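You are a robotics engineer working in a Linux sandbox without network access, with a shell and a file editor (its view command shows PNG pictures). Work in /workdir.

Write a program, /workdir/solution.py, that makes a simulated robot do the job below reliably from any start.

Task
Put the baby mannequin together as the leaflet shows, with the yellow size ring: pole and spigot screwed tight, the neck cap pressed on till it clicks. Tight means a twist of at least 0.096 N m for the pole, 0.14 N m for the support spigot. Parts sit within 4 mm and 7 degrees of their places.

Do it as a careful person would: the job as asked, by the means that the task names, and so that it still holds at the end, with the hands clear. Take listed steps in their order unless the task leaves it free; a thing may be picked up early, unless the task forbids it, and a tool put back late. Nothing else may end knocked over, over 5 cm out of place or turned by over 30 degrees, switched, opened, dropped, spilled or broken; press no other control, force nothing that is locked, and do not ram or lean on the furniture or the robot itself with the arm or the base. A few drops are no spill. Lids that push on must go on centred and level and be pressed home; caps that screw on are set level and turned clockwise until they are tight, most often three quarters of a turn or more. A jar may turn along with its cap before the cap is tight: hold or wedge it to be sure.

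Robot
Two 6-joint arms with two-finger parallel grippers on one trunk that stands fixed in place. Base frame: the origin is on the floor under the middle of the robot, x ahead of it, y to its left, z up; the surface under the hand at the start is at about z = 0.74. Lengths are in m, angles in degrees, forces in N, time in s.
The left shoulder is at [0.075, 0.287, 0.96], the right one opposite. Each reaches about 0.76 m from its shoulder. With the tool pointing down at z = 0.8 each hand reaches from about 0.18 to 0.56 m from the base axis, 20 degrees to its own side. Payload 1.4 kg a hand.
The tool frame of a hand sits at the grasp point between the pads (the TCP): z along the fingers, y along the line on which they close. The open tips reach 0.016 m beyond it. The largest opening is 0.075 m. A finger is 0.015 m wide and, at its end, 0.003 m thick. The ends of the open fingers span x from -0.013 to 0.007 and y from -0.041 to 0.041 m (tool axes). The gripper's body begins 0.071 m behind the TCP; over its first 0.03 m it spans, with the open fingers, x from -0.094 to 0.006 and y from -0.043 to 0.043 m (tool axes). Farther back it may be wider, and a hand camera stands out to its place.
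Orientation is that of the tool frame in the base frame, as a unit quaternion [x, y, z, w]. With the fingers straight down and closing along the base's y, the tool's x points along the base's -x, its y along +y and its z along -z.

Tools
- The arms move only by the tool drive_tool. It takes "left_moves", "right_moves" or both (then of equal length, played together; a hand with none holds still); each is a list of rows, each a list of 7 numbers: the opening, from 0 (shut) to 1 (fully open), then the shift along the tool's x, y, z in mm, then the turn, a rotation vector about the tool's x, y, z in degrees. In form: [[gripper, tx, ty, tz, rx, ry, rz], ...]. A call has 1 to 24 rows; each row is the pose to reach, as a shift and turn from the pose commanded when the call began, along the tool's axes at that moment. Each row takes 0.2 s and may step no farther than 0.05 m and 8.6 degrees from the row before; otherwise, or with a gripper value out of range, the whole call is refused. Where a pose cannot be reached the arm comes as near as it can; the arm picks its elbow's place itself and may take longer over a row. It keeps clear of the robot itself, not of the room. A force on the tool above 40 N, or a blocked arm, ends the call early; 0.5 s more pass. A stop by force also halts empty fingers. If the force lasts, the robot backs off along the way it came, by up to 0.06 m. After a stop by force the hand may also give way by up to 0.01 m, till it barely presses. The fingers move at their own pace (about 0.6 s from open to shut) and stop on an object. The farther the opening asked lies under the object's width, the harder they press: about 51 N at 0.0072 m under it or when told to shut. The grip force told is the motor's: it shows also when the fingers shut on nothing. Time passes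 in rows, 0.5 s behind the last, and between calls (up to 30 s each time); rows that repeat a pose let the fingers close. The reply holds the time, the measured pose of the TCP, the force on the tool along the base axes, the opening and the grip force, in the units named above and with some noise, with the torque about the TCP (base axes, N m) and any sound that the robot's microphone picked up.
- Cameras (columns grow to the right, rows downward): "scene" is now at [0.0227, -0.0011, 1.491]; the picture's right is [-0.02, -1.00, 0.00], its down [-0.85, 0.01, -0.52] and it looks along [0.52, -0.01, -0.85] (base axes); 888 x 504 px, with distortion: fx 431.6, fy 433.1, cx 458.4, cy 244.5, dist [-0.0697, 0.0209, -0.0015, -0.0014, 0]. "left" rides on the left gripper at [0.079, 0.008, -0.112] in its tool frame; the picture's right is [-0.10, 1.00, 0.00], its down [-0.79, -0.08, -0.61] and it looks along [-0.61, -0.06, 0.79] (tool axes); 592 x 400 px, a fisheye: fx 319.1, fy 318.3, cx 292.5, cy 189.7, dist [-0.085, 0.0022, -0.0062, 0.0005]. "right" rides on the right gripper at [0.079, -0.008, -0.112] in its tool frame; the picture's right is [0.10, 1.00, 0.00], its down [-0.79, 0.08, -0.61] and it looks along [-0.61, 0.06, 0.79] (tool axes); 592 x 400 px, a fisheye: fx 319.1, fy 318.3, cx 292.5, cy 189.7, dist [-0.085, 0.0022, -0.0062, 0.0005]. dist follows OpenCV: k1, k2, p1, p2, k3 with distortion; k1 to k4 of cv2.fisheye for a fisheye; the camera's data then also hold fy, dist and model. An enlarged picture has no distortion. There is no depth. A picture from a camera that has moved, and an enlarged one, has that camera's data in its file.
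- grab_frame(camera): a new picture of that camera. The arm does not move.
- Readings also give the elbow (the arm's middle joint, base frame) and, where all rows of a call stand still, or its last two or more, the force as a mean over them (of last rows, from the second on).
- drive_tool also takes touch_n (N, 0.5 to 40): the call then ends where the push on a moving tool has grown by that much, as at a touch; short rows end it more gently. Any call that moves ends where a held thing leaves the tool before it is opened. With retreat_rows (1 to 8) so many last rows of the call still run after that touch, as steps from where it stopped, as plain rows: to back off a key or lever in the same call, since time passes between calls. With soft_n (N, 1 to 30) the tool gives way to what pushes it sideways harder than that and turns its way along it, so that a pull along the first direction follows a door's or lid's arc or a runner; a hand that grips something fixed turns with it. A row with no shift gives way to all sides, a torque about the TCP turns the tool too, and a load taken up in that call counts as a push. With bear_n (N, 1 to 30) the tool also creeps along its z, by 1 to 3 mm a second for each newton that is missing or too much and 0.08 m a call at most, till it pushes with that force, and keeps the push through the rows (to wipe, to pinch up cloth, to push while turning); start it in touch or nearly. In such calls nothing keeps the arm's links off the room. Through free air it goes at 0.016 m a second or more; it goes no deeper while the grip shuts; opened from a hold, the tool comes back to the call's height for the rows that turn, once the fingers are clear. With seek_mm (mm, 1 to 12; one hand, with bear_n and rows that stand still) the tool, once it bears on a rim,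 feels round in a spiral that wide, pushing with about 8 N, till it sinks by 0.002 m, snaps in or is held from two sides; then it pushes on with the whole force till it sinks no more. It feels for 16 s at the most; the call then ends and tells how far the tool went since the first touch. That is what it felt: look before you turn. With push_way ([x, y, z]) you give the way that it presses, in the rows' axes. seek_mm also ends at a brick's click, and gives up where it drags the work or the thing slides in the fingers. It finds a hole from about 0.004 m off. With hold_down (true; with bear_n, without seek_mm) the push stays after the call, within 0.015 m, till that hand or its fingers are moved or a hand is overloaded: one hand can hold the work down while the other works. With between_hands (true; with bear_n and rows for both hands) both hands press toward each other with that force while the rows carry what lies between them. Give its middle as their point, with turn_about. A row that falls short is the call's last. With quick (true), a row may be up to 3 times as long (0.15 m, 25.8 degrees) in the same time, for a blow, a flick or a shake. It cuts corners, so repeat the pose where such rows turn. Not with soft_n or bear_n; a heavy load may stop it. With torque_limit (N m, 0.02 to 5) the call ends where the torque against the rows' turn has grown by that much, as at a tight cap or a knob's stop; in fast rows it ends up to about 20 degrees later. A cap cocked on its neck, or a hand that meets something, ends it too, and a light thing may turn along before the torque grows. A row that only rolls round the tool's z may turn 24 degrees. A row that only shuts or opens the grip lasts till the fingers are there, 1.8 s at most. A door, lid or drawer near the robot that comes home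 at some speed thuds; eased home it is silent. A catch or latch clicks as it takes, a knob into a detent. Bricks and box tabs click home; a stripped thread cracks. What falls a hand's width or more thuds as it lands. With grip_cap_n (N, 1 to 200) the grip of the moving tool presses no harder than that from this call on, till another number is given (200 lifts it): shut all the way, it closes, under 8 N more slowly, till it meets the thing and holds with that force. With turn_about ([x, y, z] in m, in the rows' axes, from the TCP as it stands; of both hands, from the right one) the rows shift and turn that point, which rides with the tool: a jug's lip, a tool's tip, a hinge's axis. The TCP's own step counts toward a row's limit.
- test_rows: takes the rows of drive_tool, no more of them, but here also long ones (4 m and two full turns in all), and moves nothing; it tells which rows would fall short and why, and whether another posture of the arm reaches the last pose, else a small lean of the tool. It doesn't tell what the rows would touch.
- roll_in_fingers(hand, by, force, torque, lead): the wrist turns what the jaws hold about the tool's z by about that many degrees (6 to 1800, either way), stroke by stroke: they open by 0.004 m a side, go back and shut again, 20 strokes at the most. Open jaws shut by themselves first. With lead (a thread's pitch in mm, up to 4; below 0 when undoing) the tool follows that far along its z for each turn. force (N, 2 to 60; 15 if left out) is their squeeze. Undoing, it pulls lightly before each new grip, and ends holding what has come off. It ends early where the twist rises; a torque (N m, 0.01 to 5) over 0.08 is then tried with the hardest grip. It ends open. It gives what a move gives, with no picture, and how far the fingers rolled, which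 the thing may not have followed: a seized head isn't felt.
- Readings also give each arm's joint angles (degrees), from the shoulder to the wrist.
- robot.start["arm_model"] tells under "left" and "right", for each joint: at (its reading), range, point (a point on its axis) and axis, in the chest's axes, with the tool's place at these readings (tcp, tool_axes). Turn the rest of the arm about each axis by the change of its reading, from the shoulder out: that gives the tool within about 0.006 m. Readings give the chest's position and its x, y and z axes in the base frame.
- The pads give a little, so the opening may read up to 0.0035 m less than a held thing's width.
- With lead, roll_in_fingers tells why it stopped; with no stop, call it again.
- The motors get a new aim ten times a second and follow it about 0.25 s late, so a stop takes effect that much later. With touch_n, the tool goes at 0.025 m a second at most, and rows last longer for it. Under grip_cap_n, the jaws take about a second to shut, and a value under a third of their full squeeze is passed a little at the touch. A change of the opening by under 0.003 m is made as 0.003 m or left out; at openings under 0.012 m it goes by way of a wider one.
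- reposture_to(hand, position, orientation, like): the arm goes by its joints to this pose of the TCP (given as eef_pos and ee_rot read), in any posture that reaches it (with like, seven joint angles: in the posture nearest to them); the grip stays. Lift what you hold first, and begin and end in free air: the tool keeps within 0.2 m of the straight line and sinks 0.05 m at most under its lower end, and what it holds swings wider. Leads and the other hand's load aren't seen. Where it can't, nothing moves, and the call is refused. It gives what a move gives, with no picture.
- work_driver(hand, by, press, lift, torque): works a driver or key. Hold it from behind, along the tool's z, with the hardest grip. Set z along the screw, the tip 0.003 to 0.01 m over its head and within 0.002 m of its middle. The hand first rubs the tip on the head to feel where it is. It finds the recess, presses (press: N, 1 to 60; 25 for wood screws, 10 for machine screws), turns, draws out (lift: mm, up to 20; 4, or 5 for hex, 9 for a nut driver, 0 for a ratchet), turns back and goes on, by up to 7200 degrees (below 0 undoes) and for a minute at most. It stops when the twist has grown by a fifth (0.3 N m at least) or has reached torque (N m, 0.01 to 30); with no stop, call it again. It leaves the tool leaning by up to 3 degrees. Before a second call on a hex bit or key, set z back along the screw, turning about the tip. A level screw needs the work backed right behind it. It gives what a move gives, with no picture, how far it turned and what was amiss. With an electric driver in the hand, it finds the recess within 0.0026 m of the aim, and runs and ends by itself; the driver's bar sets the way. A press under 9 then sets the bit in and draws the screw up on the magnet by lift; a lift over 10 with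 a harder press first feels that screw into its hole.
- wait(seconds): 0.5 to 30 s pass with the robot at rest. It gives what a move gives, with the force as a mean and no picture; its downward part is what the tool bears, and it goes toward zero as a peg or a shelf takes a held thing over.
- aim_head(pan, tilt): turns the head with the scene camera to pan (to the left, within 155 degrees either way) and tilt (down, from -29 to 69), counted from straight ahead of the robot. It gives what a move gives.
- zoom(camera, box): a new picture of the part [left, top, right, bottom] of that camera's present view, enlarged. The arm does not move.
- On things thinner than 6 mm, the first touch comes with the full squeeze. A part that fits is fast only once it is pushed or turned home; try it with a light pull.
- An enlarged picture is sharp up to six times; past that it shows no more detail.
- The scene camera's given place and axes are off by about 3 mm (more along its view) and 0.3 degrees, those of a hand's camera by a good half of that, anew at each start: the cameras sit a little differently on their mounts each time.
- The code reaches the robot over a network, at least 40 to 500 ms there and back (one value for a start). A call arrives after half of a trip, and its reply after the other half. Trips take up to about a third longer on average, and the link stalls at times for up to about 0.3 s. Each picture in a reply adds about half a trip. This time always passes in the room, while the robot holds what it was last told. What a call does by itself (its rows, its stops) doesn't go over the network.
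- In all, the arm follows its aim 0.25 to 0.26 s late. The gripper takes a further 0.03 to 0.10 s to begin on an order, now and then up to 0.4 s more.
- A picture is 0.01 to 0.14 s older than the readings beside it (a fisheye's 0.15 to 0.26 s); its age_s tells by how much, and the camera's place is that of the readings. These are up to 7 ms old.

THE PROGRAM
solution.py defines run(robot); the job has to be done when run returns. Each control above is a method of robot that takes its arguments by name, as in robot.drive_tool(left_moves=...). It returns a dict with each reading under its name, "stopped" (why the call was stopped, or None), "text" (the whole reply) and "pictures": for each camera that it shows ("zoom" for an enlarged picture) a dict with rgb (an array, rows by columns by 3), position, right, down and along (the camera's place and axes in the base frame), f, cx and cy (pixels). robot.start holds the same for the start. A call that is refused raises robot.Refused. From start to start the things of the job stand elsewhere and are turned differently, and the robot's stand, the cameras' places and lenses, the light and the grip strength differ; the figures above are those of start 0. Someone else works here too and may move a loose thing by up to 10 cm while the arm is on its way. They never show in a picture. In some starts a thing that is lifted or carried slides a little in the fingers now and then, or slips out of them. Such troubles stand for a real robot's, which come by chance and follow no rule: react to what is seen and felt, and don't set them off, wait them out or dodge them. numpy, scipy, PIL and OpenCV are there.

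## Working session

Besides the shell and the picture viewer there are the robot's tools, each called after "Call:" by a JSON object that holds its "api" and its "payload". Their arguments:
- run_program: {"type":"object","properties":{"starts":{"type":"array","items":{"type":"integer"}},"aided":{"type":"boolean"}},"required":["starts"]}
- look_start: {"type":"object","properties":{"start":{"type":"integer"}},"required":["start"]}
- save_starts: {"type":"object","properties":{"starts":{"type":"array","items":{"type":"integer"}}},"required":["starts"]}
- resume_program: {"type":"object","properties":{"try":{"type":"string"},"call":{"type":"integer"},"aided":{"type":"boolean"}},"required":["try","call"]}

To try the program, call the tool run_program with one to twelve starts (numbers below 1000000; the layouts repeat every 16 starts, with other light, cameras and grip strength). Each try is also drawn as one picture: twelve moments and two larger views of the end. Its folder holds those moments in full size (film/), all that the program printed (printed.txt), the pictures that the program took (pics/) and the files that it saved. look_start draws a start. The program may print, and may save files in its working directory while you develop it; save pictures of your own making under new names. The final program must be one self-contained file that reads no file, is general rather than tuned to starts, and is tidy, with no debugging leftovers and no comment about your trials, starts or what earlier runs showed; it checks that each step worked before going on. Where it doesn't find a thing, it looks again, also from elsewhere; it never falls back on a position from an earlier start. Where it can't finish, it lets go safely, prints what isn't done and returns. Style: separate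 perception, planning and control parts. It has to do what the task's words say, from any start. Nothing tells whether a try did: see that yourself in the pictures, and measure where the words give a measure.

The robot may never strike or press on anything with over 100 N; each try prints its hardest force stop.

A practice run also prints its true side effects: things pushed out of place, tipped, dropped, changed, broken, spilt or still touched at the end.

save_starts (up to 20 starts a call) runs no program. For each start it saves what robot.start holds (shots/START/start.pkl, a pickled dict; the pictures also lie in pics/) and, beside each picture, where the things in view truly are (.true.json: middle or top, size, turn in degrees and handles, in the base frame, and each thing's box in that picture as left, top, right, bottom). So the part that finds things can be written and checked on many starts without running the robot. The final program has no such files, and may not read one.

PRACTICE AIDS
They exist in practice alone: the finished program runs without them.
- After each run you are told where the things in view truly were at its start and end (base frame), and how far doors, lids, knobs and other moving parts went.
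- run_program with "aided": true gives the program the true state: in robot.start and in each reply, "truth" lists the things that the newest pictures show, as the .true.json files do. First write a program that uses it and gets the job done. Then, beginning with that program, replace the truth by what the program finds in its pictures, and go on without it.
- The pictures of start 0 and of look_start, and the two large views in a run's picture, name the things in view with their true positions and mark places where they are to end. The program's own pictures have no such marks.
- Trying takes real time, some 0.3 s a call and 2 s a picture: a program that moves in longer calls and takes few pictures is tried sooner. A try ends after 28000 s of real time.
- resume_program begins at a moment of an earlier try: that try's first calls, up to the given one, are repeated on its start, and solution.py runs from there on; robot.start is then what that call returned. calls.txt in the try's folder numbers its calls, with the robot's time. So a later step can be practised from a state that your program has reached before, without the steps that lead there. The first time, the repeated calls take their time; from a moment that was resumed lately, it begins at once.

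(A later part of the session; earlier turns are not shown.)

Call:
{"api": "run_program", "payload": {"starts": [112,113,114,115,116,117,118,119,120,121], "aided": true}}

```text
start 112: the program ran to its end; ended at 1471 s after 991 calls; force stops 0; side effects: none; picture: runs/039_start112/film.png
truly, at the start (base frame, m): mannequin foot middle [0.409, 0.007, 0.756], turned 81.0 degrees; cover ring middle [0.497, -0.16, 0.746], turned -68.0 degrees; yellow size ring middle [0.408, -0.484, 0.749], turned 152.0 degrees; hip piece middle [0.462, 0.229, 0.807], turned -91.0 degrees; waist piece middle [0.61, 0.21, 0.787], turned 86.0 degrees; chest piece middle [0.45, 0.413, 0.809], turned 167.0 degrees; neck piece middle [0.362, -0.368, 0.761], turned 148.0 degrees; mannequin arm middle [0.601, -0.433, 0.763], turned 52.0 degrees; mannequin arm middle [0.546, 0.045, 0.762], turned -38.0 degrees; pole middle [0.419, -0.164, 0.749], turned -9.0 degrees; support spigot middle [0.61, -0.113, 0.752], turned 59.0 degrees; neck cap middle [0.511, -0.36, 0.753], turned -85.0 degrees; peg board middle [0.36, -0.222, 0.752], turned -83.0 degrees; blue size ring middle [0.472, -0.29, 0.749], turned -90.0 degrees; arm holder middle [0.63, -0.234, 0.817], turned -88.0 degrees
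truly, at the end (base frame, m): mannequin foot middle [0.398, -0.011, 0.756], turned 14.0 degrees; cover ring middle [0.398, -0.012, 0.756], turned -90.0 degrees; yellow size ring middle [0.398, -0.012, 0.771], turned 151.0 degrees; hip piece middle [0.399, -0.011, 0.864], turned -89.0 degrees; waist piece middle [0.398, -0.011, 0.954], turned 90.0 degrees; chest piece middle [0.399, -0.011, 1.046], turned 91.0 degrees; neck piece middle [0.399, -0.011, 1.114], turned -103.0 degrees; mannequin arm middle [0.395, 0.101, 0.997], turned 91.0 degrees; mannequin arm middle [0.401, -0.123, 0.997], turned -89.0 degrees; neck cap middle [0.399, -0.011, 1.14], turned -44.0 degrees; peg board middle [0.36, -0.222, 0.752], turned -83.0 degrees; blue size ring middle [0.472, -0.29, 0.749], turned -90.0 degrees
The mannequin is put together.

start 113: the program ran to its end; ended at 2017 s after 1195 calls; force stops 0; side effects: none; picture: runs/039_start113/film.png
truly, at the start (base frame, m): mannequin foot middle [0.426, 0.123, 0.756], turned 6.0 degrees; cover ring middle [0.286, 0.18, 0.746], turned 14.0 degrees; yellow size ring middle [0.697, -0.1, 0.749], turned 88.0 degrees; hip piece middle [0.441, 0.307, 0.807], turned 168.0 degrees; waist piece middle [0.616, 0.194, 0.787], turned 89.0 degrees; chest piece middle [0.516, 0.529, 0.809], turned -53.0 degrees; neck piece middle [0.332, -0.286, 0.761], turned -158.0 degrees; mannequin arm middle [0.617, -0.104, 0.772], turned 0.0 degrees; mannequin arm middle [0.467, -0.027, 0.761], turned -62.0 degrees; pole middle [0.407, 0.026, 0.749], turned -80.0 degrees; support spigot middle [0.451, -0.26, 0.752], turned -93.0 degrees; neck cap middle [0.556, -0.229, 0.753], turned 14.0 degrees; peg board middle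 [0.332, -0.09, 0.752], turned -90.0 degrees; blue size ring middle [0.422, -0.19, 0.749], turned -90.0 degrees; arm holder middle [0.517, -0.106, 0.817], turned -90.0 degrees
truly, at the end (base frame, m): mannequin foot middle [0.424, 0.123, 0.756], turned -111.0 degrees; cover ring middle [0.424, 0.123, 0.756], turned -72.0 degrees; yellow size ring middle [0.424, 0.122, 0.771], turned -3.0 degrees; hip piece middle [0.424, 0.122, 0.864], turned 91.0 degrees; waist piece middle [0.423, 0.123, 0.954], turned 91.0 degrees; chest piece middle [0.423, 0.123, 1.046], turned -89.0 degrees; neck piece middle [0.423, 0.123, 1.114], turned -125.0 degrees; mannequin arm middle [0.422, 0.235, 0.997], turned 91.0 degrees; mannequin arm middle [0.424, 0.011, 0.997], turned -89.0 degrees; neck cap middle [0.423, 0.123, 1.14], turned 59.0 degrees; returns tray middle [0.49, -0.73, 0.775], turned -86.0 degrees
The mannequin is put together.

start 114: the program ran to its end; ended at 1822 s after 1218 calls; force stops 0; side effects: none; picture: runs/039_start114/film.png
truly, at the start (base frame, m): mannequin foot middle [0.522, 0.111, 0.756], turned -93.0 degrees; cover ring middle [0.351, 0.062, 0.746], turned -22.0 degrees; yellow size ring middle [0.506, -0.018, 0.749], turned 169.0 degrees; hip piece middle [0.392, 0.361, 0.807], turned -144.0 degrees; waist piece middle [0.615, 0.43, 0.787], turned 91.0 degrees; chest piece middle [0.439, 0.579, 0.809], turned 60.0 degrees; neck piece middle [0.476, -0.35, 0.761], turned 138.0 degrees; mannequin arm middle [0.611, -0.177, 0.767], turned 21.0 degrees; mannequin arm middle [0.503, -0.134, 0.763], turned 20.0 degrees; pole middle [0.346, 0.173, 0.749], turned -50.0 degrees; support spigot middle [0.337, -0.303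, 0.752], turned 119.0 degrees; neck cap middle [0.665, -0.296, 0.753], turned -106.0 degrees; blue size ring middle [0.471, -0.188, 0.749], turned -89.0 degrees; peg board middle [0.382, -0.09, 0.752], turned -90.0 degrees; arm holder middle [0.569, -0.137, 0.817], turned -89.0 degrees; returns tray middle [0.54, -0.73, 0.775], turned -86.0 degrees
truly, at the end (base frame, m): mannequin foot middle [0.488, 0.151, 0.756], turned -170.0 degrees; cover ring middle [0.488, 0.152, 0.756], turned -64.0 degrees; yellow size ring middle [0.488, 0.152, 0.771], turned 100.0 degrees; hip piece middle [0.488, 0.151, 0.864], turned -94.0 degrees; waist piece middle [0.488, 0.151, 0.954], turned 86.0 degrees; chest piece middle [0.488, 0.151, 1.046], turned 86.0 degrees; neck piece middle [0.489, 0.15, 1.114], turned -166.0 degrees; mannequin arm middle [0.48, 0.039, 0.997], turned -94.0 degrees; mannequin arm middle [0.496, 0.263, 0.997], turned 86.0 degrees; neck cap middle [0.489, 0.15, 1.14], turned -66.0 degrees
The mannequin is put together.

start 115: the program ran to its end; ended at 1398 s after 928 calls; force stops 0; side effects: none; picture: runs/039_start115/film.png
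truly, at the start (base frame, m): mannequin foot middle [0.482, 0.179, 0.756], turned 89.0 degrees; cover ring middle [0.342, 0.165, 0.746], turned 66.0 degrees; yellow size ring middle [0.368, -0.184, 0.749], turned 93.0 degrees; hip piece middle [0.358, 0.404, 0.807], turned -85.0 degrees; waist piece middle [0.54, 0.391, 0.787], turned -78.0 degrees; chest piece middle [0.543, 0.596, 0.809], turned -82.0 degrees; neck piece middle [0.682, -0.01, 0.761], turned 69.0 degrees; mannequin arm middle [0.488, -0.01, 0.763], turned 142.0 degrees; mannequin arm middle [0.567, -0.153, 0.809], turned -43.0 degrees; pole middle [0.521, -0.243, 0.749], turned 100.0 degrees; support spigot middle [0.428, 0.054, 0.752], turned 133.0 degrees; neck cap middle [0.321, -0.263, 0.753], turned -54.0 degrees; peg board middle [0.332, -0.04, 0.752], turned -90.0 degrees; arm holder middle [0.52, -0.09, 0.817], turned -90.0 degrees; blue size ring middle [0.422, -0.14, 0.749], turned -90.0 degrees; returns tray middle [0.49, -0.68, 0.775], turned -86.0 degrees
truly, at the end (base frame, m): mannequin foot middle [0.484, 0.174, 0.756], turned 51.0 degrees; cover ring middle [0.484, 0.174, 0.756], turned 44.0 degrees; yellow size ring middle [0.484, 0.174, 0.771], turned 128.0 degrees; hip piece middle [0.484, 0.175, 0.864], turned -89.0 degrees; waist piece middle [0.483, 0.175, 0.954], turned -89.0 degrees; chest piece middle [0.483, 0.174, 1.046], turned -90.0 degrees; neck piece middle [0.484, 0.174, 1.114], turned 62.0 degrees; mannequin arm middle [0.482, 0.287, 0.997], turned 90.0 degrees; mannequin arm middle [0.484, 0.062, 0.997], turned -90.0 degrees; neck cap middle [0.484, 0.174, 1.14], turned -2.0 degrees; returns tray middle [0.49, -0.68, 0.775], turned -86.0 degrees
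The mannequin is put together.

start 116: the program ran to its end; ended at 1697 s after 1080 calls; force stops 0; side effects: none; picture: runs/039_start116/film.png
truly, at the start (base frame, m): mannequin foot middle [0.494, 0.128, 0.756], turned 95.0 degrees; cover ring middle [0.733, 0.037, 0.746], turned -103.0 degrees; yellow size ring middle [0.346, 0.039, 0.749], turned 95.0 degrees; hip piece middle [0.399, 0.346, 0.807], turned -80.0 degrees; waist piece middle [0.568, 0.358, 0.787], turned -84.0 degrees; chest piece middle [0.464, 0.579, 0.809], turned 14.0 degrees; neck piece middle [0.575, -0.281, 0.761], turned 77.0 degrees; mannequin arm middle [0.461, -0.253, 0.762], turned -145.0 degrees; mannequin arm middle [0.468, -0.111, 0.761], turned -25.0 degrees; pole middle [0.311, 0.228, 0.749], turned 38.0 degrees; support spigot middle [0.692, 0.099, 0.752], turned 84.0 degrees; neck cap middle [0.497, -0.305, 0.753], turned 83.0 degrees; blue size ring middle [0.472, -0.19, 0.749], turned -90.0 degrees; peg board middle [0.379, -0.091, 0.752], turned -91.0 degrees; arm holder middle [0.561, -0.149, 0.817], turned -85.0 degrees
truly, at the end (base frame, m): mannequin foot middle [0.418, 0.143, 0.756], turned 3.0 degrees; cover ring middle [0.418, 0.142, 0.756], turned -180.0 degrees; yellow size ring middle [0.418, 0.143, 0.771], turned 152.0 degrees; hip piece middle [0.418, 0.144, 0.864], turned -95.0 degrees; waist piece middle [0.418, 0.144, 0.954], turned -95.0 degrees; chest piece middle [0.417, 0.145, 1.046], turned -95.0 degrees; neck piece middle [0.418, 0.145, 1.114], turned 123.0 degrees; mannequin arm middle [0.407, 0.033, 0.997], turned -95.0 degrees; mannequin arm middle [0.427, 0.257, 0.997], turned 85.0 degrees; neck cap middle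 [0.418, 0.145, 1.14], turned 141.0 degrees
The mannequin is put together.

start 117: the program ran to its end; ended at 1532 s after 665 calls; force stops 0; side effects: none; picture: runs/039_start117/film.png
truly, at the start (base frame, m): mannequin foot middle [0.5, 0.12, 0.756], turned -90.0 degrees; cover ring middle [0.354, 0.022, 0.746], turned 27.0 degrees; yellow size ring middle [0.683, 0.089, 0.749], turned -60.0 degrees; hip piece middle [0.4, 0.34, 0.807], turned -80.0 degrees; waist piece middle [0.575, 0.347, 0.787], turned -104.0 degrees; chest piece middle [0.566, 0.549, 0.809], turned 45.0 degrees; neck piece middle [0.709, -0.109, 0.761], turned 80.0 degrees; mannequin arm middle [0.558, -0.339, 0.762], turned 72.0 degrees; mannequin arm middle [0.492, -0.115, 0.763], turned 109.0 degrees; pole middle [0.412, -0.167, 0.761], turned -152.0 degrees; support spigot middle [0.613, -0.022, 0.752], turned -14.0 degrees; neck cap middle [0.488, -0.379, 0.753], turned 115.0 degrees; blue size ring middle [0.478, -0.201, 0.749], turned -101.0 degrees; peg board middle [0.39, -0.118, 0.752], turned -96.0 degrees; arm holder middle [0.571, -0.136, 0.817], turned -92.0 degrees; returns tray middle [0.54, -0.73, 0.775], turned -86.0 degrees
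truly, at the end (base frame, m): mannequin foot middle [0.456, 0.119, 0.756], turned -90.0 degrees; cover ring middle [0.456, 0.119, 0.756], turned 37.0 degrees; yellow size ring middle [0.456, 0.119, 0.771], turned -44.0 degrees; hip piece middle [0.4, 0.34, 0.807], turned -80.0 degrees; waist piece middle [0.575, 0.347, 0.787], turned -104.0 degrees; chest piece middle [0.566, 0.549, 0.809], turned 45.0 degrees; neck piece middle [0.709, -0.109, 0.761], turned 80.0 degrees; mannequin arm middle [0.558, -0.339, 0.762], turned 72.0 degrees; mannequin arm middle [0.494, -0.112, 0.763], turned 112.0 degrees; pole middle [0.456, 0.119, 0.795], turned -161.0 degrees; support spigot middle [0.451, -0.194, 0.767], turned -63.0 degrees; neck cap middle [0.488, -0.379, 0.753], turned 115.0 degrees
ABORTED

start 118: the program ran to its end; ended at 1665 s after 983 calls; force stops 0; side effects: none; picture: runs/039_start118/film.png
truly, at the start (base frame, m): mannequin foot middle [0.508, 0.154, 0.756], turned -87.0 degrees; cover ring middle [0.559, 0.015, 0.746], turned 19.0 degrees; yellow size ring middle [0.67, 0.143, 0.749], turned 118.0 degrees; hip piece middle [0.389, 0.368, 0.807], turned -87.0 degrees; waist piece middle [0.588, 0.356, 0.787], turned 79.0 degrees; chest piece middle [0.543, 0.565, 0.809], turned 131.0 degrees; neck piece middle [0.44, -0.269, 0.761], turned 156.0 degrees; mannequin arm middle [0.604, -0.348, 0.763], turned 47.0 degrees; mannequin arm middle [0.687, -0.122, 0.763], turned -123.0 degrees; pole middle [0.385, 0.015, 0.749], turned 162.0 degrees; support spigot middle [0.402, -0.057, 0.765], turned 106.0 degrees; neck cap middle [0.407, -0.383, 0.753], turned -104.0 degrees; blue size ring middle [0.472, -0.19, 0.749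], turned -90.0 degrees; peg board middle [0.427, -0.073, 0.752], turned -61.0 degrees; returns tray middle [0.54, -0.73, 0.775], turned -86.0 degrees
truly, at the end (base frame, m): mannequin foot middle [0.394, 0.172, 0.756], turned 130.0 degrees; cover ring middle [0.394, 0.172, 0.756], turned -140.0 degrees; yellow size ring middle [0.394, 0.172, 0.771], turned 36.0 degrees; hip piece middle [0.393, 0.172, 0.864], turned -95.0 degrees; waist piece middle [0.393, 0.172, 0.954], turned 85.0 degrees; chest piece middle [0.392, 0.172, 1.046], turned 85.0 degrees; neck piece middle [0.44, -0.269, 0.761], turned 156.0 degrees; mannequin arm middle [0.401, 0.284, 0.997], turned 85.0 degrees; mannequin arm middle [0.383, 0.06, 0.997], turned -95.0 degrees; neck cap middle [0.407, -0.383, 0.753], turned -104.0 degrees; peg board middle [0.427, -0.073, 0.752], turned -61.0 degrees; blue size ring middle [0.472, -0.19, 0.749], turned -90.0 degrees; arm holder middle [0.617, -0.15, 0.817], turned -64.0 degrees
ABORTED

start 119: the program ran to its end; ended at 2087 s after 1088 calls; force stops 0; side effects: none; picture: runs/039_start119/film.png
truly, at the start (base frame, m): mannequin foot middle [0.559, 0.179, 0.756], turned 86.0 degrees; cover ring middle [0.422, -0.192, 0.746], turned 153.0 degrees; yellow size ring middle [0.739, -0.131, 0.749], turned 28.0 degrees; hip piece middle [0.456, 0.374, 0.807], turned -80.0 degrees; waist piece middle [0.608, 0.393, 0.787], turned -87.0 degrees; chest piece middle [0.526, 0.592, 0.809], turned -34.0 degrees; neck piece middle [0.47, -0.293, 0.761], turned -149.0 degrees; mannequin arm middle [0.64, 0.026, 0.764], turned -96.0 degrees; mannequin arm middle [0.555, -0.028, 0.764], turned 28.0 degrees; pole middle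 [0.391, 0.188, 0.749], turned -110.0 degrees; support spigot middle [0.456, -0.13, 0.752], turned -81.0 degrees; neck cap middle [0.567, -0.229, 0.753], turned 102.0 degrees; peg board middle [0.436, -0.037, 0.752], turned -87.0 degrees; blue size ring middle [0.522, -0.14, 0.749], turned -90.0 degrees
truly, at the end (base frame, m): mannequin foot middle [0.444, 0.154, 0.756], turned -2.0 degrees; cover ring middle [0.444, 0.154, 0.756], turned 88.0 degrees; yellow size ring middle [0.444, 0.154, 0.771], turned 10.0 degrees; hip piece middle [0.444, 0.155, 0.864], turned -91.0 degrees; waist piece middle [0.444, 0.155, 0.954], turned -92.0 degrees; chest piece middle [0.443, 0.154, 1.046], turned -92.0 degrees; neck piece middle [0.444, 0.154, 1.114], turned -89.0 degrees; mannequin arm middle [0.439, 0.042, 0.997], turned -92.0 degrees; mannequin arm middle [0.448, 0.266, 0.997], turned 88.0 degrees; neck cap middle [0.444, 0.154, 1.14], turned 152.0 degrees
The mannequin is put together.

start 120: the program ran to its end; ended at 2259 s after 1316 calls; force stops 0; side effects: none; picture: runs/039_start120/film.png
truly, at the start (base frame, m): mannequin foot middle [0.481, 0.01, 0.756], turned -74.0 degrees; cover ring middle [0.736, 0.004, 0.746], turned 77.0 degrees; yellow size ring middle [0.431, -0.319, 0.749], turned 128.0 degrees; hip piece middle [0.465, 0.242, 0.807], turned -84.0 degrees; waist piece middle [0.66, 0.243, 0.787], turned -101.0 degrees; chest piece middle [0.491, 0.474, 0.809], turned 148.0 degrees; neck piece middle [0.416, -0.431, 0.761], turned 164.0 degrees; mannequin arm middle [0.697, -0.265, 0.812], turned -32.0 degrees; mannequin arm middle [0.578, -0.236, 0.808], turned 173.0 degrees; pole middle [0.518, -0.102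, 0.749], turned 54.0 degrees; support spigot middle [0.678, -0.136, 0.752], turned 22.0 degrees; neck cap middle [0.54, -0.466, 0.753], turned 30.0 degrees; peg board middle [0.44, -0.186, 0.752], turned -88.0 degrees; blue size ring middle [0.534, -0.281, 0.749], turned -105.0 degrees; arm holder middle [0.642, -0.258, 0.817], turned -105.0 degrees
truly, at the end (base frame, m): mannequin foot middle [0.432, 0.067, 0.756], turned -153.0 degrees; cover ring middle [0.433, 0.067, 0.756], turned 21.0 degrees; yellow size ring middle [0.433, 0.067, 0.771], turned 86.0 degrees; hip piece middle [0.432, 0.068, 0.864], turned -88.0 degrees; waist piece middle [0.432, 0.068, 0.954], turned -88.0 degrees; chest piece middle [0.431, 0.068, 1.046], turned 92.0 degrees; neck piece middle [0.431, 0.069, 1.114], turned -93.0 degrees; mannequin arm middle [0.427, 0.181, 0.997], turned 92.0 degrees; mannequin arm middle [0.435, -0.044, 0.997], turned -88.0 degrees; neck cap middle [0.431, 0.069, 1.14], turned 90.0 degrees
The mannequin is put together.

start 121: the program ran to its end; ended at 1775 s after 1045 calls; force stops 0; side effects: none; picture: runs/039_start121/film.png
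truly, at the start (base frame, m): mannequin foot middle [0.504, 0.062, 0.756], turned -99.0 degrees; cover ring middle [0.677, 0.091, 0.746], turned 112.0 degrees; yellow size ring middle [0.346, 0.111, 0.749], turned -87.0 degrees; hip piece middle [0.409, 0.366, 0.807], turned -86.0 degrees; waist piece middle [0.604, 0.301, 0.787], turned 155.0 degrees; chest piece middle [0.584, 0.506, 0.809], turned -55.0 degrees; neck piece middle [0.367, -0.261, 0.761], turned -94.0 degrees; mannequin arm middle [0.614, -0.322, 0.762], turned -141.0 degrees; mannequin arm middle [0.629, -0.094, 0.761], turned -45.0 degrees; pole middle [0.424, -0.185, 0.749], turned 157.0 degrees; support spigot middle [0.601, -0.035, 0.752], turned 59.0 degrees; neck cap middle [0.368, -0.389, 0.753], turned -99.0 degrees; peg board middle [0.351, -0.111, 0.752], turned -90.0 degrees; blue size ring middle [0.442, -0.211, 0.749], turned -90.0 degrees; arm holder middle [0.651, -0.174, 0.817], turned -58.0 degrees
truly, at the end (base frame, m): mannequin foot middle [0.392, 0.076, 0.756], turned 162.0 degrees; cover ring middle [0.391, 0.075, 0.756], turned 35.0 degrees; yellow size ring middle [0.392, 0.076, 0.771], turned -126.0 degrees; hip piece middle [0.391, 0.076, 0.864], turned -90.0 degrees; waist piece middle [0.39, 0.077, 0.954], turned 90.0 degrees; chest piece middle [0.39, 0.077, 1.046], turned -90.0 degrees; neck piece middle [0.389, 0.078, 1.114], turned -100.0 degrees; mannequin arm middle [0.39, -0.035, 0.997], turned -90.0 degrees; mannequin arm middle [0.39, 0.189, 0.997], turned 90.0 degrees; neck cap middle [0.389, 0.078, 1.14], turned -3.0 degrees
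The mannequin is put together.
```

```bash
cd /workdir; grep -E '^(PRINT|END|ABORT|set aside)|desync|HEARD' runs/039_start*/out.txt | grep -v 'stops so far' | sed 's/runs.039_//; s/.out.txt//' | cut -c1-220
```

```text
start112:    HEARD heard: snap
start112:PRINT The mannequin is put together.
start112:END sim 1469.8 real 3139 cpu 265 MB 674 {'drive_tool': (566, 2050), 'aim_head': (1, 2), 'grab_frame': (170, 309), 'zoom': (254, 413)}
start113:    HEARD stopped in row 8 (right hand): the held thing left the tool; the commanded pose is now the measured one
start113:PRINT The pole: the pole has slipped out of the fingers.
start113:set aside arm
start113:    HEARD stopped in row 5 (left hand): the held thing left the tool; the commanded pose is now the measured one
start113:PRINT The waist: the waist has slipped out of the fingers.
start113:PRINT The arm: the fingers do not get to the arm.
start113:    HEARD heard: snap
start113:PRINT The mannequin is put together.
start113:END sim 2012.5 real 4261 cpu 332 MB 1093 {'drive_tool': (684, 2739), 'aim_head': (1, 2), 'grab_frame': (192, 423), 'zoom': (318, 657)}
start114:    HEARD heard: snap
start114:PRINT The mannequin is put together.
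start114:END sim 1819.4 real 3952 cpu 291 MB 751 {'drive_tool': (721, 2640), 'aim_head': (1, 2), 'grab_frame': (211, 399), 'zoom': (285, 469)}
start115:set aside neck
start115:    HEARD heard: snap
start115:PRINT The mannequin is put together.
start115:END sim 1395.8 real 2990 cpu 234 MB 696 {'drive_tool': (532, 1978), 'aim_head': (1, 2), 'grab_frame': (164, 305), 'zoom': (231, 370)}
start116:PRINT The arm: a pose is out of reach.
start116:    HEARD heard: snap
start116:PRINT The mannequin is put together.
start116:END sim 1695.7 real 3656 cpu 309 MB 703 {'drive_tool': (604, 2382), 'aim_head': (1, 2), 'grab_frame': (191, 358), 'zoom': (284, 445)}
start117:    HEARD stopped in row 13 (right hand): the held thing left the tool; the commanded pose is now the measured one
start117:PRINT The spigot: the spigot has slipped out of the fingers.
start117:PRINT The spigot: the spigot is not to be seen.
start117:PRINT The spigot: the spigot is not to be seen.
start117:PRINT The spigot: the spigot is not to be seen.
start117:PRINT The spigot: the spigot is not to be seen.
start117:PRINT The spigot: the spigot is not where it was.
start117:PRINT The spigot: the spigot is not to be seen.
start117:PRINT The spigot: the spigot is not to be seen.
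start117:ABORTED
start117:END sim 1531.8 real 2692 cpu 327 MB 652 {'drive_tool': (317, 1481), 'aim_head': (1, 2), 'grab_frame': (126, 295), 'zoom': (221, 465)}
start118:PRINT The pole: the pole does not go on.
start118:set aside arm
start118:PRINT The hip: found no way to handle the arm.
start118:PRINT The arm: the arm is not where it was.
start118:PRINT The arm: found no way to handle the arm.
start118:PRINT The arm: found no way to handle the arm.
start118:ABORTED
start118:END sim 1664.6 real 4501 cpu 1330 MB 1018 {'drive_tool': (574, 2199), 'aim_head': (1, 2), 'grab_frame': (170, 376), 'zoom': (238, 371)}
start119:set aside pole
start119:PRINT The pole: the pole is not where it was.
start119:set aside arm
start119:PRINT The hip: the arm is not where it was.
start119:    HEARD heard: snap
start119:PRINT The mannequin is put together.
start119:END sim 2079.1 real 4149 cpu 303 MB 853 {'drive_tool': (619, 2694), 'aim_head': (1, 2), 'grab_frame': (189, 419), 'zoom': (279, 586)}
start120:PRINT The arm: the arm is not to be seen.
start120:PRINT The arm: the arm is not to be seen.
start120:PRINT The arm: the arm is not to be seen.
start120:PRINT The arm: the arm is not where it was.
start120:    HEARD heard: snap
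start120:PRINT The mannequin is put together.
start120:END sim 2254.6 real 4706 cpu 436 MB 1065 {'drive_tool': (682, 2873), 'aim_head': (1, 2), 'grab_frame': (234, 472), 'zoom': (399, 787)}
start121:set aside yellow
start121:PRINT The cap: a pose is out of reach.
start121:    HEARD heard: snap
start121:PRINT The mannequin is put together.
start121:END sim 1771.1 real 3653 cpu 260 MB 792 {'drive_tool': (614, 2470), 'aim_head': (1, 2), 'grab_frame': (181, 363), 'zoom': (249, 461)}
```

```bash
cd /workdir && cat dev/show.sh; awk '/===== spigot1/{f=1} f' runs/039_start117/out.txt | cut -c1-260 | head -120
```

```text
#!/bin/bash
# dev/show.sh RUN_startS from to [all]: log lines between call numbers
python - "$@" <<'PY'
import sys,re
d,a,b=sys.argv[1],int(sys.argv[2]),int(sys.argv[3]);full=len(sys.argv)>4;n=0
for l in open(f'/workdir/runs/{d}/out.txt'):
    m=re.search(r'@(\d+)',l)
    if m: n=int(m.group(1))
    if a<=n<=b and 'stops so far' not in l[:26] and 'locate' not in l and (full or not re.match(r'    @\d+ look all',l)) and 'reconsider' not in l[:12] or a<=n<=b and full and 'reconsider' in l:
        l=re.sub(r' +',' ',l.rstrip());l=l.replace('[ ','[').replace(' ]',']')
        if 'File "' in l: l='  TB '+' '.join(re.findall(r'in (\w+)',l))
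        if not full: l=re.sub(r' <foot [^>]*>','',l)
        print(l[:230])
PY
===== spigot1 @308 sim 644 real 1220 cpu 109
plan spigot @317 cpu112 6.46 ['r w54 t45'] False [ 380 -243  756]
    @321 look all 0.76 r2.6
  reconsider [0.5, 0.0, 0.18, 0.0, 0.09, 0.0, 0.0, 0.46] 0.78 [0.5, 0.46] <spigot [613 -22 752] y-14 t95 err [0.3 1.8 1.1] t94> <spigot [613 -22 752] y-14 t95 err [-0.5  2.1  0.9] t95>
    @322 look all 0.78 r0.1 spigot [0.86, 0.0] n52 d0.9/1.8 <spigot [613 -22 752] y-14 t95 err [0.3 1.7 0.6] t94>
    @325 look all 0.78 r0.1 spigot [0.84, 0.0] n58 d0.4/0.7 <spigot [613 -22 752] y-14 t95 err [0.3 1.9 0.6] t95>
  trimmed [-1.81  0.46 -0.25  0.09 -3.32 -1.47]
  width 53.6 54.0 59.1
    @339 look all 0.73 r0.1 spigot [0.82, 0.0, 0.64] n114 d0.5/1.1 <spigot [613 -21 789] y-14 t94 err [0.3 1.5 1.3] t95>
plan spigot @339 cpu117 3.79 ['r w56 t46'] False [ 380 -243  756]
    @344 look all 0.76 r2.3 spigot [0.77, 0.81, 0.61] n145 d0.7/3.8 <spigot [ 380 -272  792] y-5 t95 err [-0.9  0.1  0.3] t95>
  put down [-1.32 -0.79 -1.41  2.96  2.5   1.79]
    @353 look all 0.76 r0.4 spigot [0.72, 0.66] n102 d3.3/2.3 <spigot [ 382 -269  752] y-3 t94 err [-0.3  0.6 -0.8] t94>
plan spigot @353 cpu121 0.28 ['r w20 t34'] True [456 120 822]
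    @356 look all 0.81 r1.3
  reconsider [0.46, 0.0, 0.45, 0.14, 0.03, 0.03, 0.03] 0.67 [0.46, 0.45] <spigot [ 382 -269  752] y-3 t94 err [-0.3  0.6  1. ] t94> <spigot [ 382 -269  752] y-3 t94 err [-0.1  0.6  0.9] t94>
    @357 look all 0.78 r0.2 spigot [0.78, 0.69] n116 d1.3/2.9 <spigot [ 382 -269  752] y-3 t94 err [-0.4  0.7 -0.5] t94>
    @360 look all 0.78 r0.3 spigot [0.79, 0.7] n121 d0.9/0.6 <spigot [ 382 -269  752] y-3 t94 err [-0.6  0.8  0. ] t95>
  trimmed [ 0.71 -0.8   0.54  3.44  6.63  3.55]
  width 18.9 20.0 58.6
    @368 look all 0.78 r0.5 spigot [0.85, 0.81, 0.62] n162 d1.1/2.7 <spigot [ 382 -269  791] y-3 t95 err [-0.7  0.8 -0.1] t95>
plan spigot @368 cpu125 0.02 ['r w21 t35'] True [456 120 822]
    HEARD stopped in row 13 (right hand): the held thing left the tool; the commanded pose is now the measured one
PRINT The spigot: the spigot has slipped out of the fingers.
  File "solution.py", line 2788, in travel_to     ~~~~~~~~~~~~^^^^^^^^^^^^^^^^^^^^^^^^^^^^^^^^^^^^^^^^^^^^^^^^^^^^^^^^^^^^^^     self.command([*aims, aims[-1], aims[-1], aims[-1] - lead * play], **options)   File "solution.py", line 2383, in command   File "so
===== trouble @369 sim 760 real 1453 cpu 128
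===== spigot1 @371 sim 766 real 1460 cpu 128
    @378 look DENIED all 0.25 blue [0.25] n10 d0.4/0.4 <blue [ 478 -201  749] y-101 t0 err [-0.3  0.3  0. ] t0>
    @378 look* DENIED all 0.31 blue [0.31] n14 d6.8/10.2 <blue [ 478 -201  749] y-101 t0 err [ 2.7 -5.4  0. ] t0>
    @391 look DENIED all 0.24 blue [0.24] n18 d0.7/2.0 <blue [ 478 -201  749] y-101 t0 err [0.6 0.5 0. ] t0>
    @391 look* DENIED all 0.22 blue [0.22] n16 d1.9/1.0 <blue [ 478 -201  749] y-101 t0 err [-0.2  2.6  0. ] t0>
stray <blue [ 478 -201  749] y-101 t0 err [-0.1  0.7  0. ] t0>
  seek 1 ['<blue [ 478 -201  749] y-101 t0 err [7.5 0.  0. ] t0>']
  locate left 0.71 159.95 [-0.77  1.   -0.18  2.53  0.99  2.49]
  seek 2 []
  locate left 0.67 28.65 [-0.31  0.85  1.5  -0.97 -2.45 -1.35]
  seek 3 []
  locate right 0.72 363.39 [ 0.62  2.85  1.51 -1.68 -4.72 -2.17]
  seek 4 []
  locate left 0.81 47.69 [ 1.69  0.81  1.77  2.08  0.32 -0.81]
  seek 5 []
  locate right 0.84 57.79 [-1.95  0.73 -1.33 -2.59 -3.52 -1.02]
  seek 6 []
  locate right 0.76 69.28 [ 0.38  0.2  -0.8   0.57 -0.03  0.46]
  seek 7 []
  locate right 0.8 135.4 [-0.39  0.37  0.11  0.83  3.36  2.07]
PRINT The spigot: the spigot is not to be seen.
    self.do(*step, tries[step])   File "solution.py", line 3148, in do     ~~~~~~~~~~^^^^^^     body, goals = self.planner.next_part(name)   File "solution.py", line 2258, in next_part <run_path>.Trouble: the spigot is not to be seen
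===== trouble @412 sim 879 real 1657 cpu 160
===== spigot1 @412 sim 879 real 1657 cpu 160
  seek 1 []
  locate left 0.73 262.71 [ 0.98  1.46 -0.32  3.3   1.61 -1.5 ]
  seek 2 []
  locate left 0.75 105.8 [-1.    0.54  1.07  0.46 -2.69  1.62]
  seek 3 []
  locate right 0.76 162.78 [-0.15  1.92 -0.83 -4.36 -4.27 -1.01]
  seek 4 []
  locate left 0.82 47.02 [ 1.24  0.98  1.64  1.82 -0.5  -0.34]
  seek 5 []
  locate right 0.78 121.81 [-0.27 -0.84  0.92 -1.18  0.91 -1.26]
  seek 6 []
  locate left 0.72 62.51 [ 2.51 -0.39 -0.17  1.69 -2.65  1.07]
  seek 7 []
  locate right 0.69 367.32 [ 0.92 -0.46  0.81 -1.08 -4.86 -0.9 ]
PRINT The spigot: the spigot is not to be seen.
    self.do(*step, tries[step])   File "solution.py", line 3148, in do     ~~~~~~~~~~^^^^^^     body, goals = self.planner.next_part(name)   File "solution.py", line 2258, in next_part <run_path>.Trouble: the spigot is not to be seen
===== trouble @456 sim 1003 real 1858 cpu 190
===== spigot1 @456 sim 1003 real 1858 cpu 190
  seek 1 []
  locate left 0.72 162.67 [-0.3   0.22 -0.42  1.79  1.01  1.45]
  seek 2 []
  locate right 0.72 388.49 [ 0.94  0.17 -0.61  0.34 -0.92 -2.42]
  seek 3 []
  locate left 0.8 75.28 [-2.08 -0.02  0.3   1.82 -4.48  0.34]
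  seek 4 []
  locate right 0.78 166.81 [-1.28 -0.67  0.11 -0.54  2.54 -1.56]
  seek 5 []
  locate left 0.72 77.9 [ 1.4  -1.26  0.79  1.37  0.45  1.5 ]
  seek 6 []
  locate left 0.78 151.03 [ 0.68 -0.1   0.59  1.03 -0.73  0.  ]
  seek 7 []
  locate left 0.76 212.89 [-1.01  0.67  0.61 -1.1  -2.85  2.92]
PRINT The spigot: the spigot is not to be seen.
    self.do(*step, tries[step])   File "solution.py", line 3148, in do     ~~~~~~~~~~^^^^^^     body, goals = self.planner.next_part(name)   File "solution.py", line 2258, in next_part <run_path>.Trouble: the spigot is not to be seen
===== trouble @503 sim 1135 real 2070 cpu 221
===== spigot1 @503 sim 1135 real 2070 cpu 221
  seek 1 []
  locate left 0.71 158.63 [ 0.16  0.12 -0.52  2.96 -0.74  0.57]
  seek 2 []
  locate left 0.76 299.81 [ 1.95  1.14 -0.66 -3.98  2.   -2.9 ]
  seek 3 []
  locate right 0.75 291.86 [ 0.07  0.22  0.12 -1.27 -2.25  0.16]
  seek 4 []
  locate left 0.8 82.9 [ 0.13  0.29  1.45  1.34 -1.11 -0.4 ]
  seek 5 []
  locate right 0.79 180.73 [-1.14  0.38  0.31  2.48 -0.29 -0.14]
  seek 6 []
  locate left 0.72 43.49 [-0.01  1.07 -0.14 -1.1  -0.99  1.21]
  seek 7 []
  locate left 0.79 37.07 [-0.77  0.4   0.38  1.32 -1.2  -2.09]
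PRINT The spigot: the spigot is not to be seen.
    self.do(*step, tries[step])   File "solution.py", line 3148, in do     ~~~~~~~~~~^^^^^^     body, goals = self.planner.next_part(name)   File "solution.py", line 2258, in next_part <run_path>.Trouble: the spigot is not to be seen
===== trouble @551 sim 1266 real 2279 cpu 253
===== spigot1 @551 sim 1266 real 2279 cpu 253
  seek 1 ['<spigot [ 451 -194  767] y-63 t0 err [-0.5  0.7  2.2] t115>']
plan spigot @571 cpu258 6.98 ['r w27 t50'] False [ 346 -373  756]
    @574 look all 0.75 r0.9
  reconsider [-0.0, -0.0, 0.0, 0.0, 0.0, 0.0, 0.0, 0.0, 0.0, 0.0, 0.0, 0.0, 0.0, 0.0] 0.0 [-0.0] <spigot [ 451 -194  767] y-63 t0 err [-0.5  0.7  2.2] t115> <spigot [ 451 -194  767] y-63 t0 err [0.2 0.1 1.2] t114>
    @575 look DENIED all 0.66 r0.1 spigot [0.13, 0.52] n68 d1.7/2.7 <spigot [ 451 -194  767] y-63 t0 err [0.3 0.1 1. ] t115>
    @575 look* all 0.67 r0.1 spigot [0.22, 0.54] n69 d16.9/2.5 <spigot [ 451 -194  767] y-63 t0 err [  7.5  -3.4 -11.4] t113>
plan spigot @575 cpu262 7.85 ['r w20 t45'] False [ 346 -373  756]
    @578 look all 0.75 r2.0
  reconsider [-0.0, -0.0, 0.0, 0.0, 0.0, 0.0, 0.0, 0.0, 0.0, 0.0, 0.0, 0.0, 0.0, 0.0] 0.0 [-0.0] <spigot [ 451 -194  767] y-63 t0 err [ 7.5 -3.4 -8.9] t113> <spigot [ 451 -194  767] y-63 t0 err [ 7.4 -3.  -8.2] t115>
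    @579 look DENIED all 0.65 r0.2 spigot [0.19, 0.56] n71 d1.8/0.4 <spigot [ 451 -194  767] y-63 t0 err [  7.1  -3.3 -10.9] t113>
    @579 look* all 0.65 r0.3 spigot [0.28, 0.51] n66 d15.7/3.0 <spigot [ 451 -194  767] y-63 t0 err [ 13.8  -6.9 -22.2] t111>
PRINT The spigot: the spigot is not where it was.
    hand, goal = handling.fetch(body, goals, joint.rise)   File "solution.py", line 2966, in fetch     ~~~~~~~~~^^^^^^^^^^^^^^^^^^^^^     cell.confirm(views, [body], [hand])   File "solution.py", line 1411, in confirm <run_path>.Trouble: the spigot is not wher
===== trouble @579 sim 1297 real 2351 cpu 265
===== spigot1 @581 sim 1307 real 2358 cpu 265
stray <spigot [ 451 -194  767] y-63 t0 err [ 7.5 -3.4 -8.9] t113>
```

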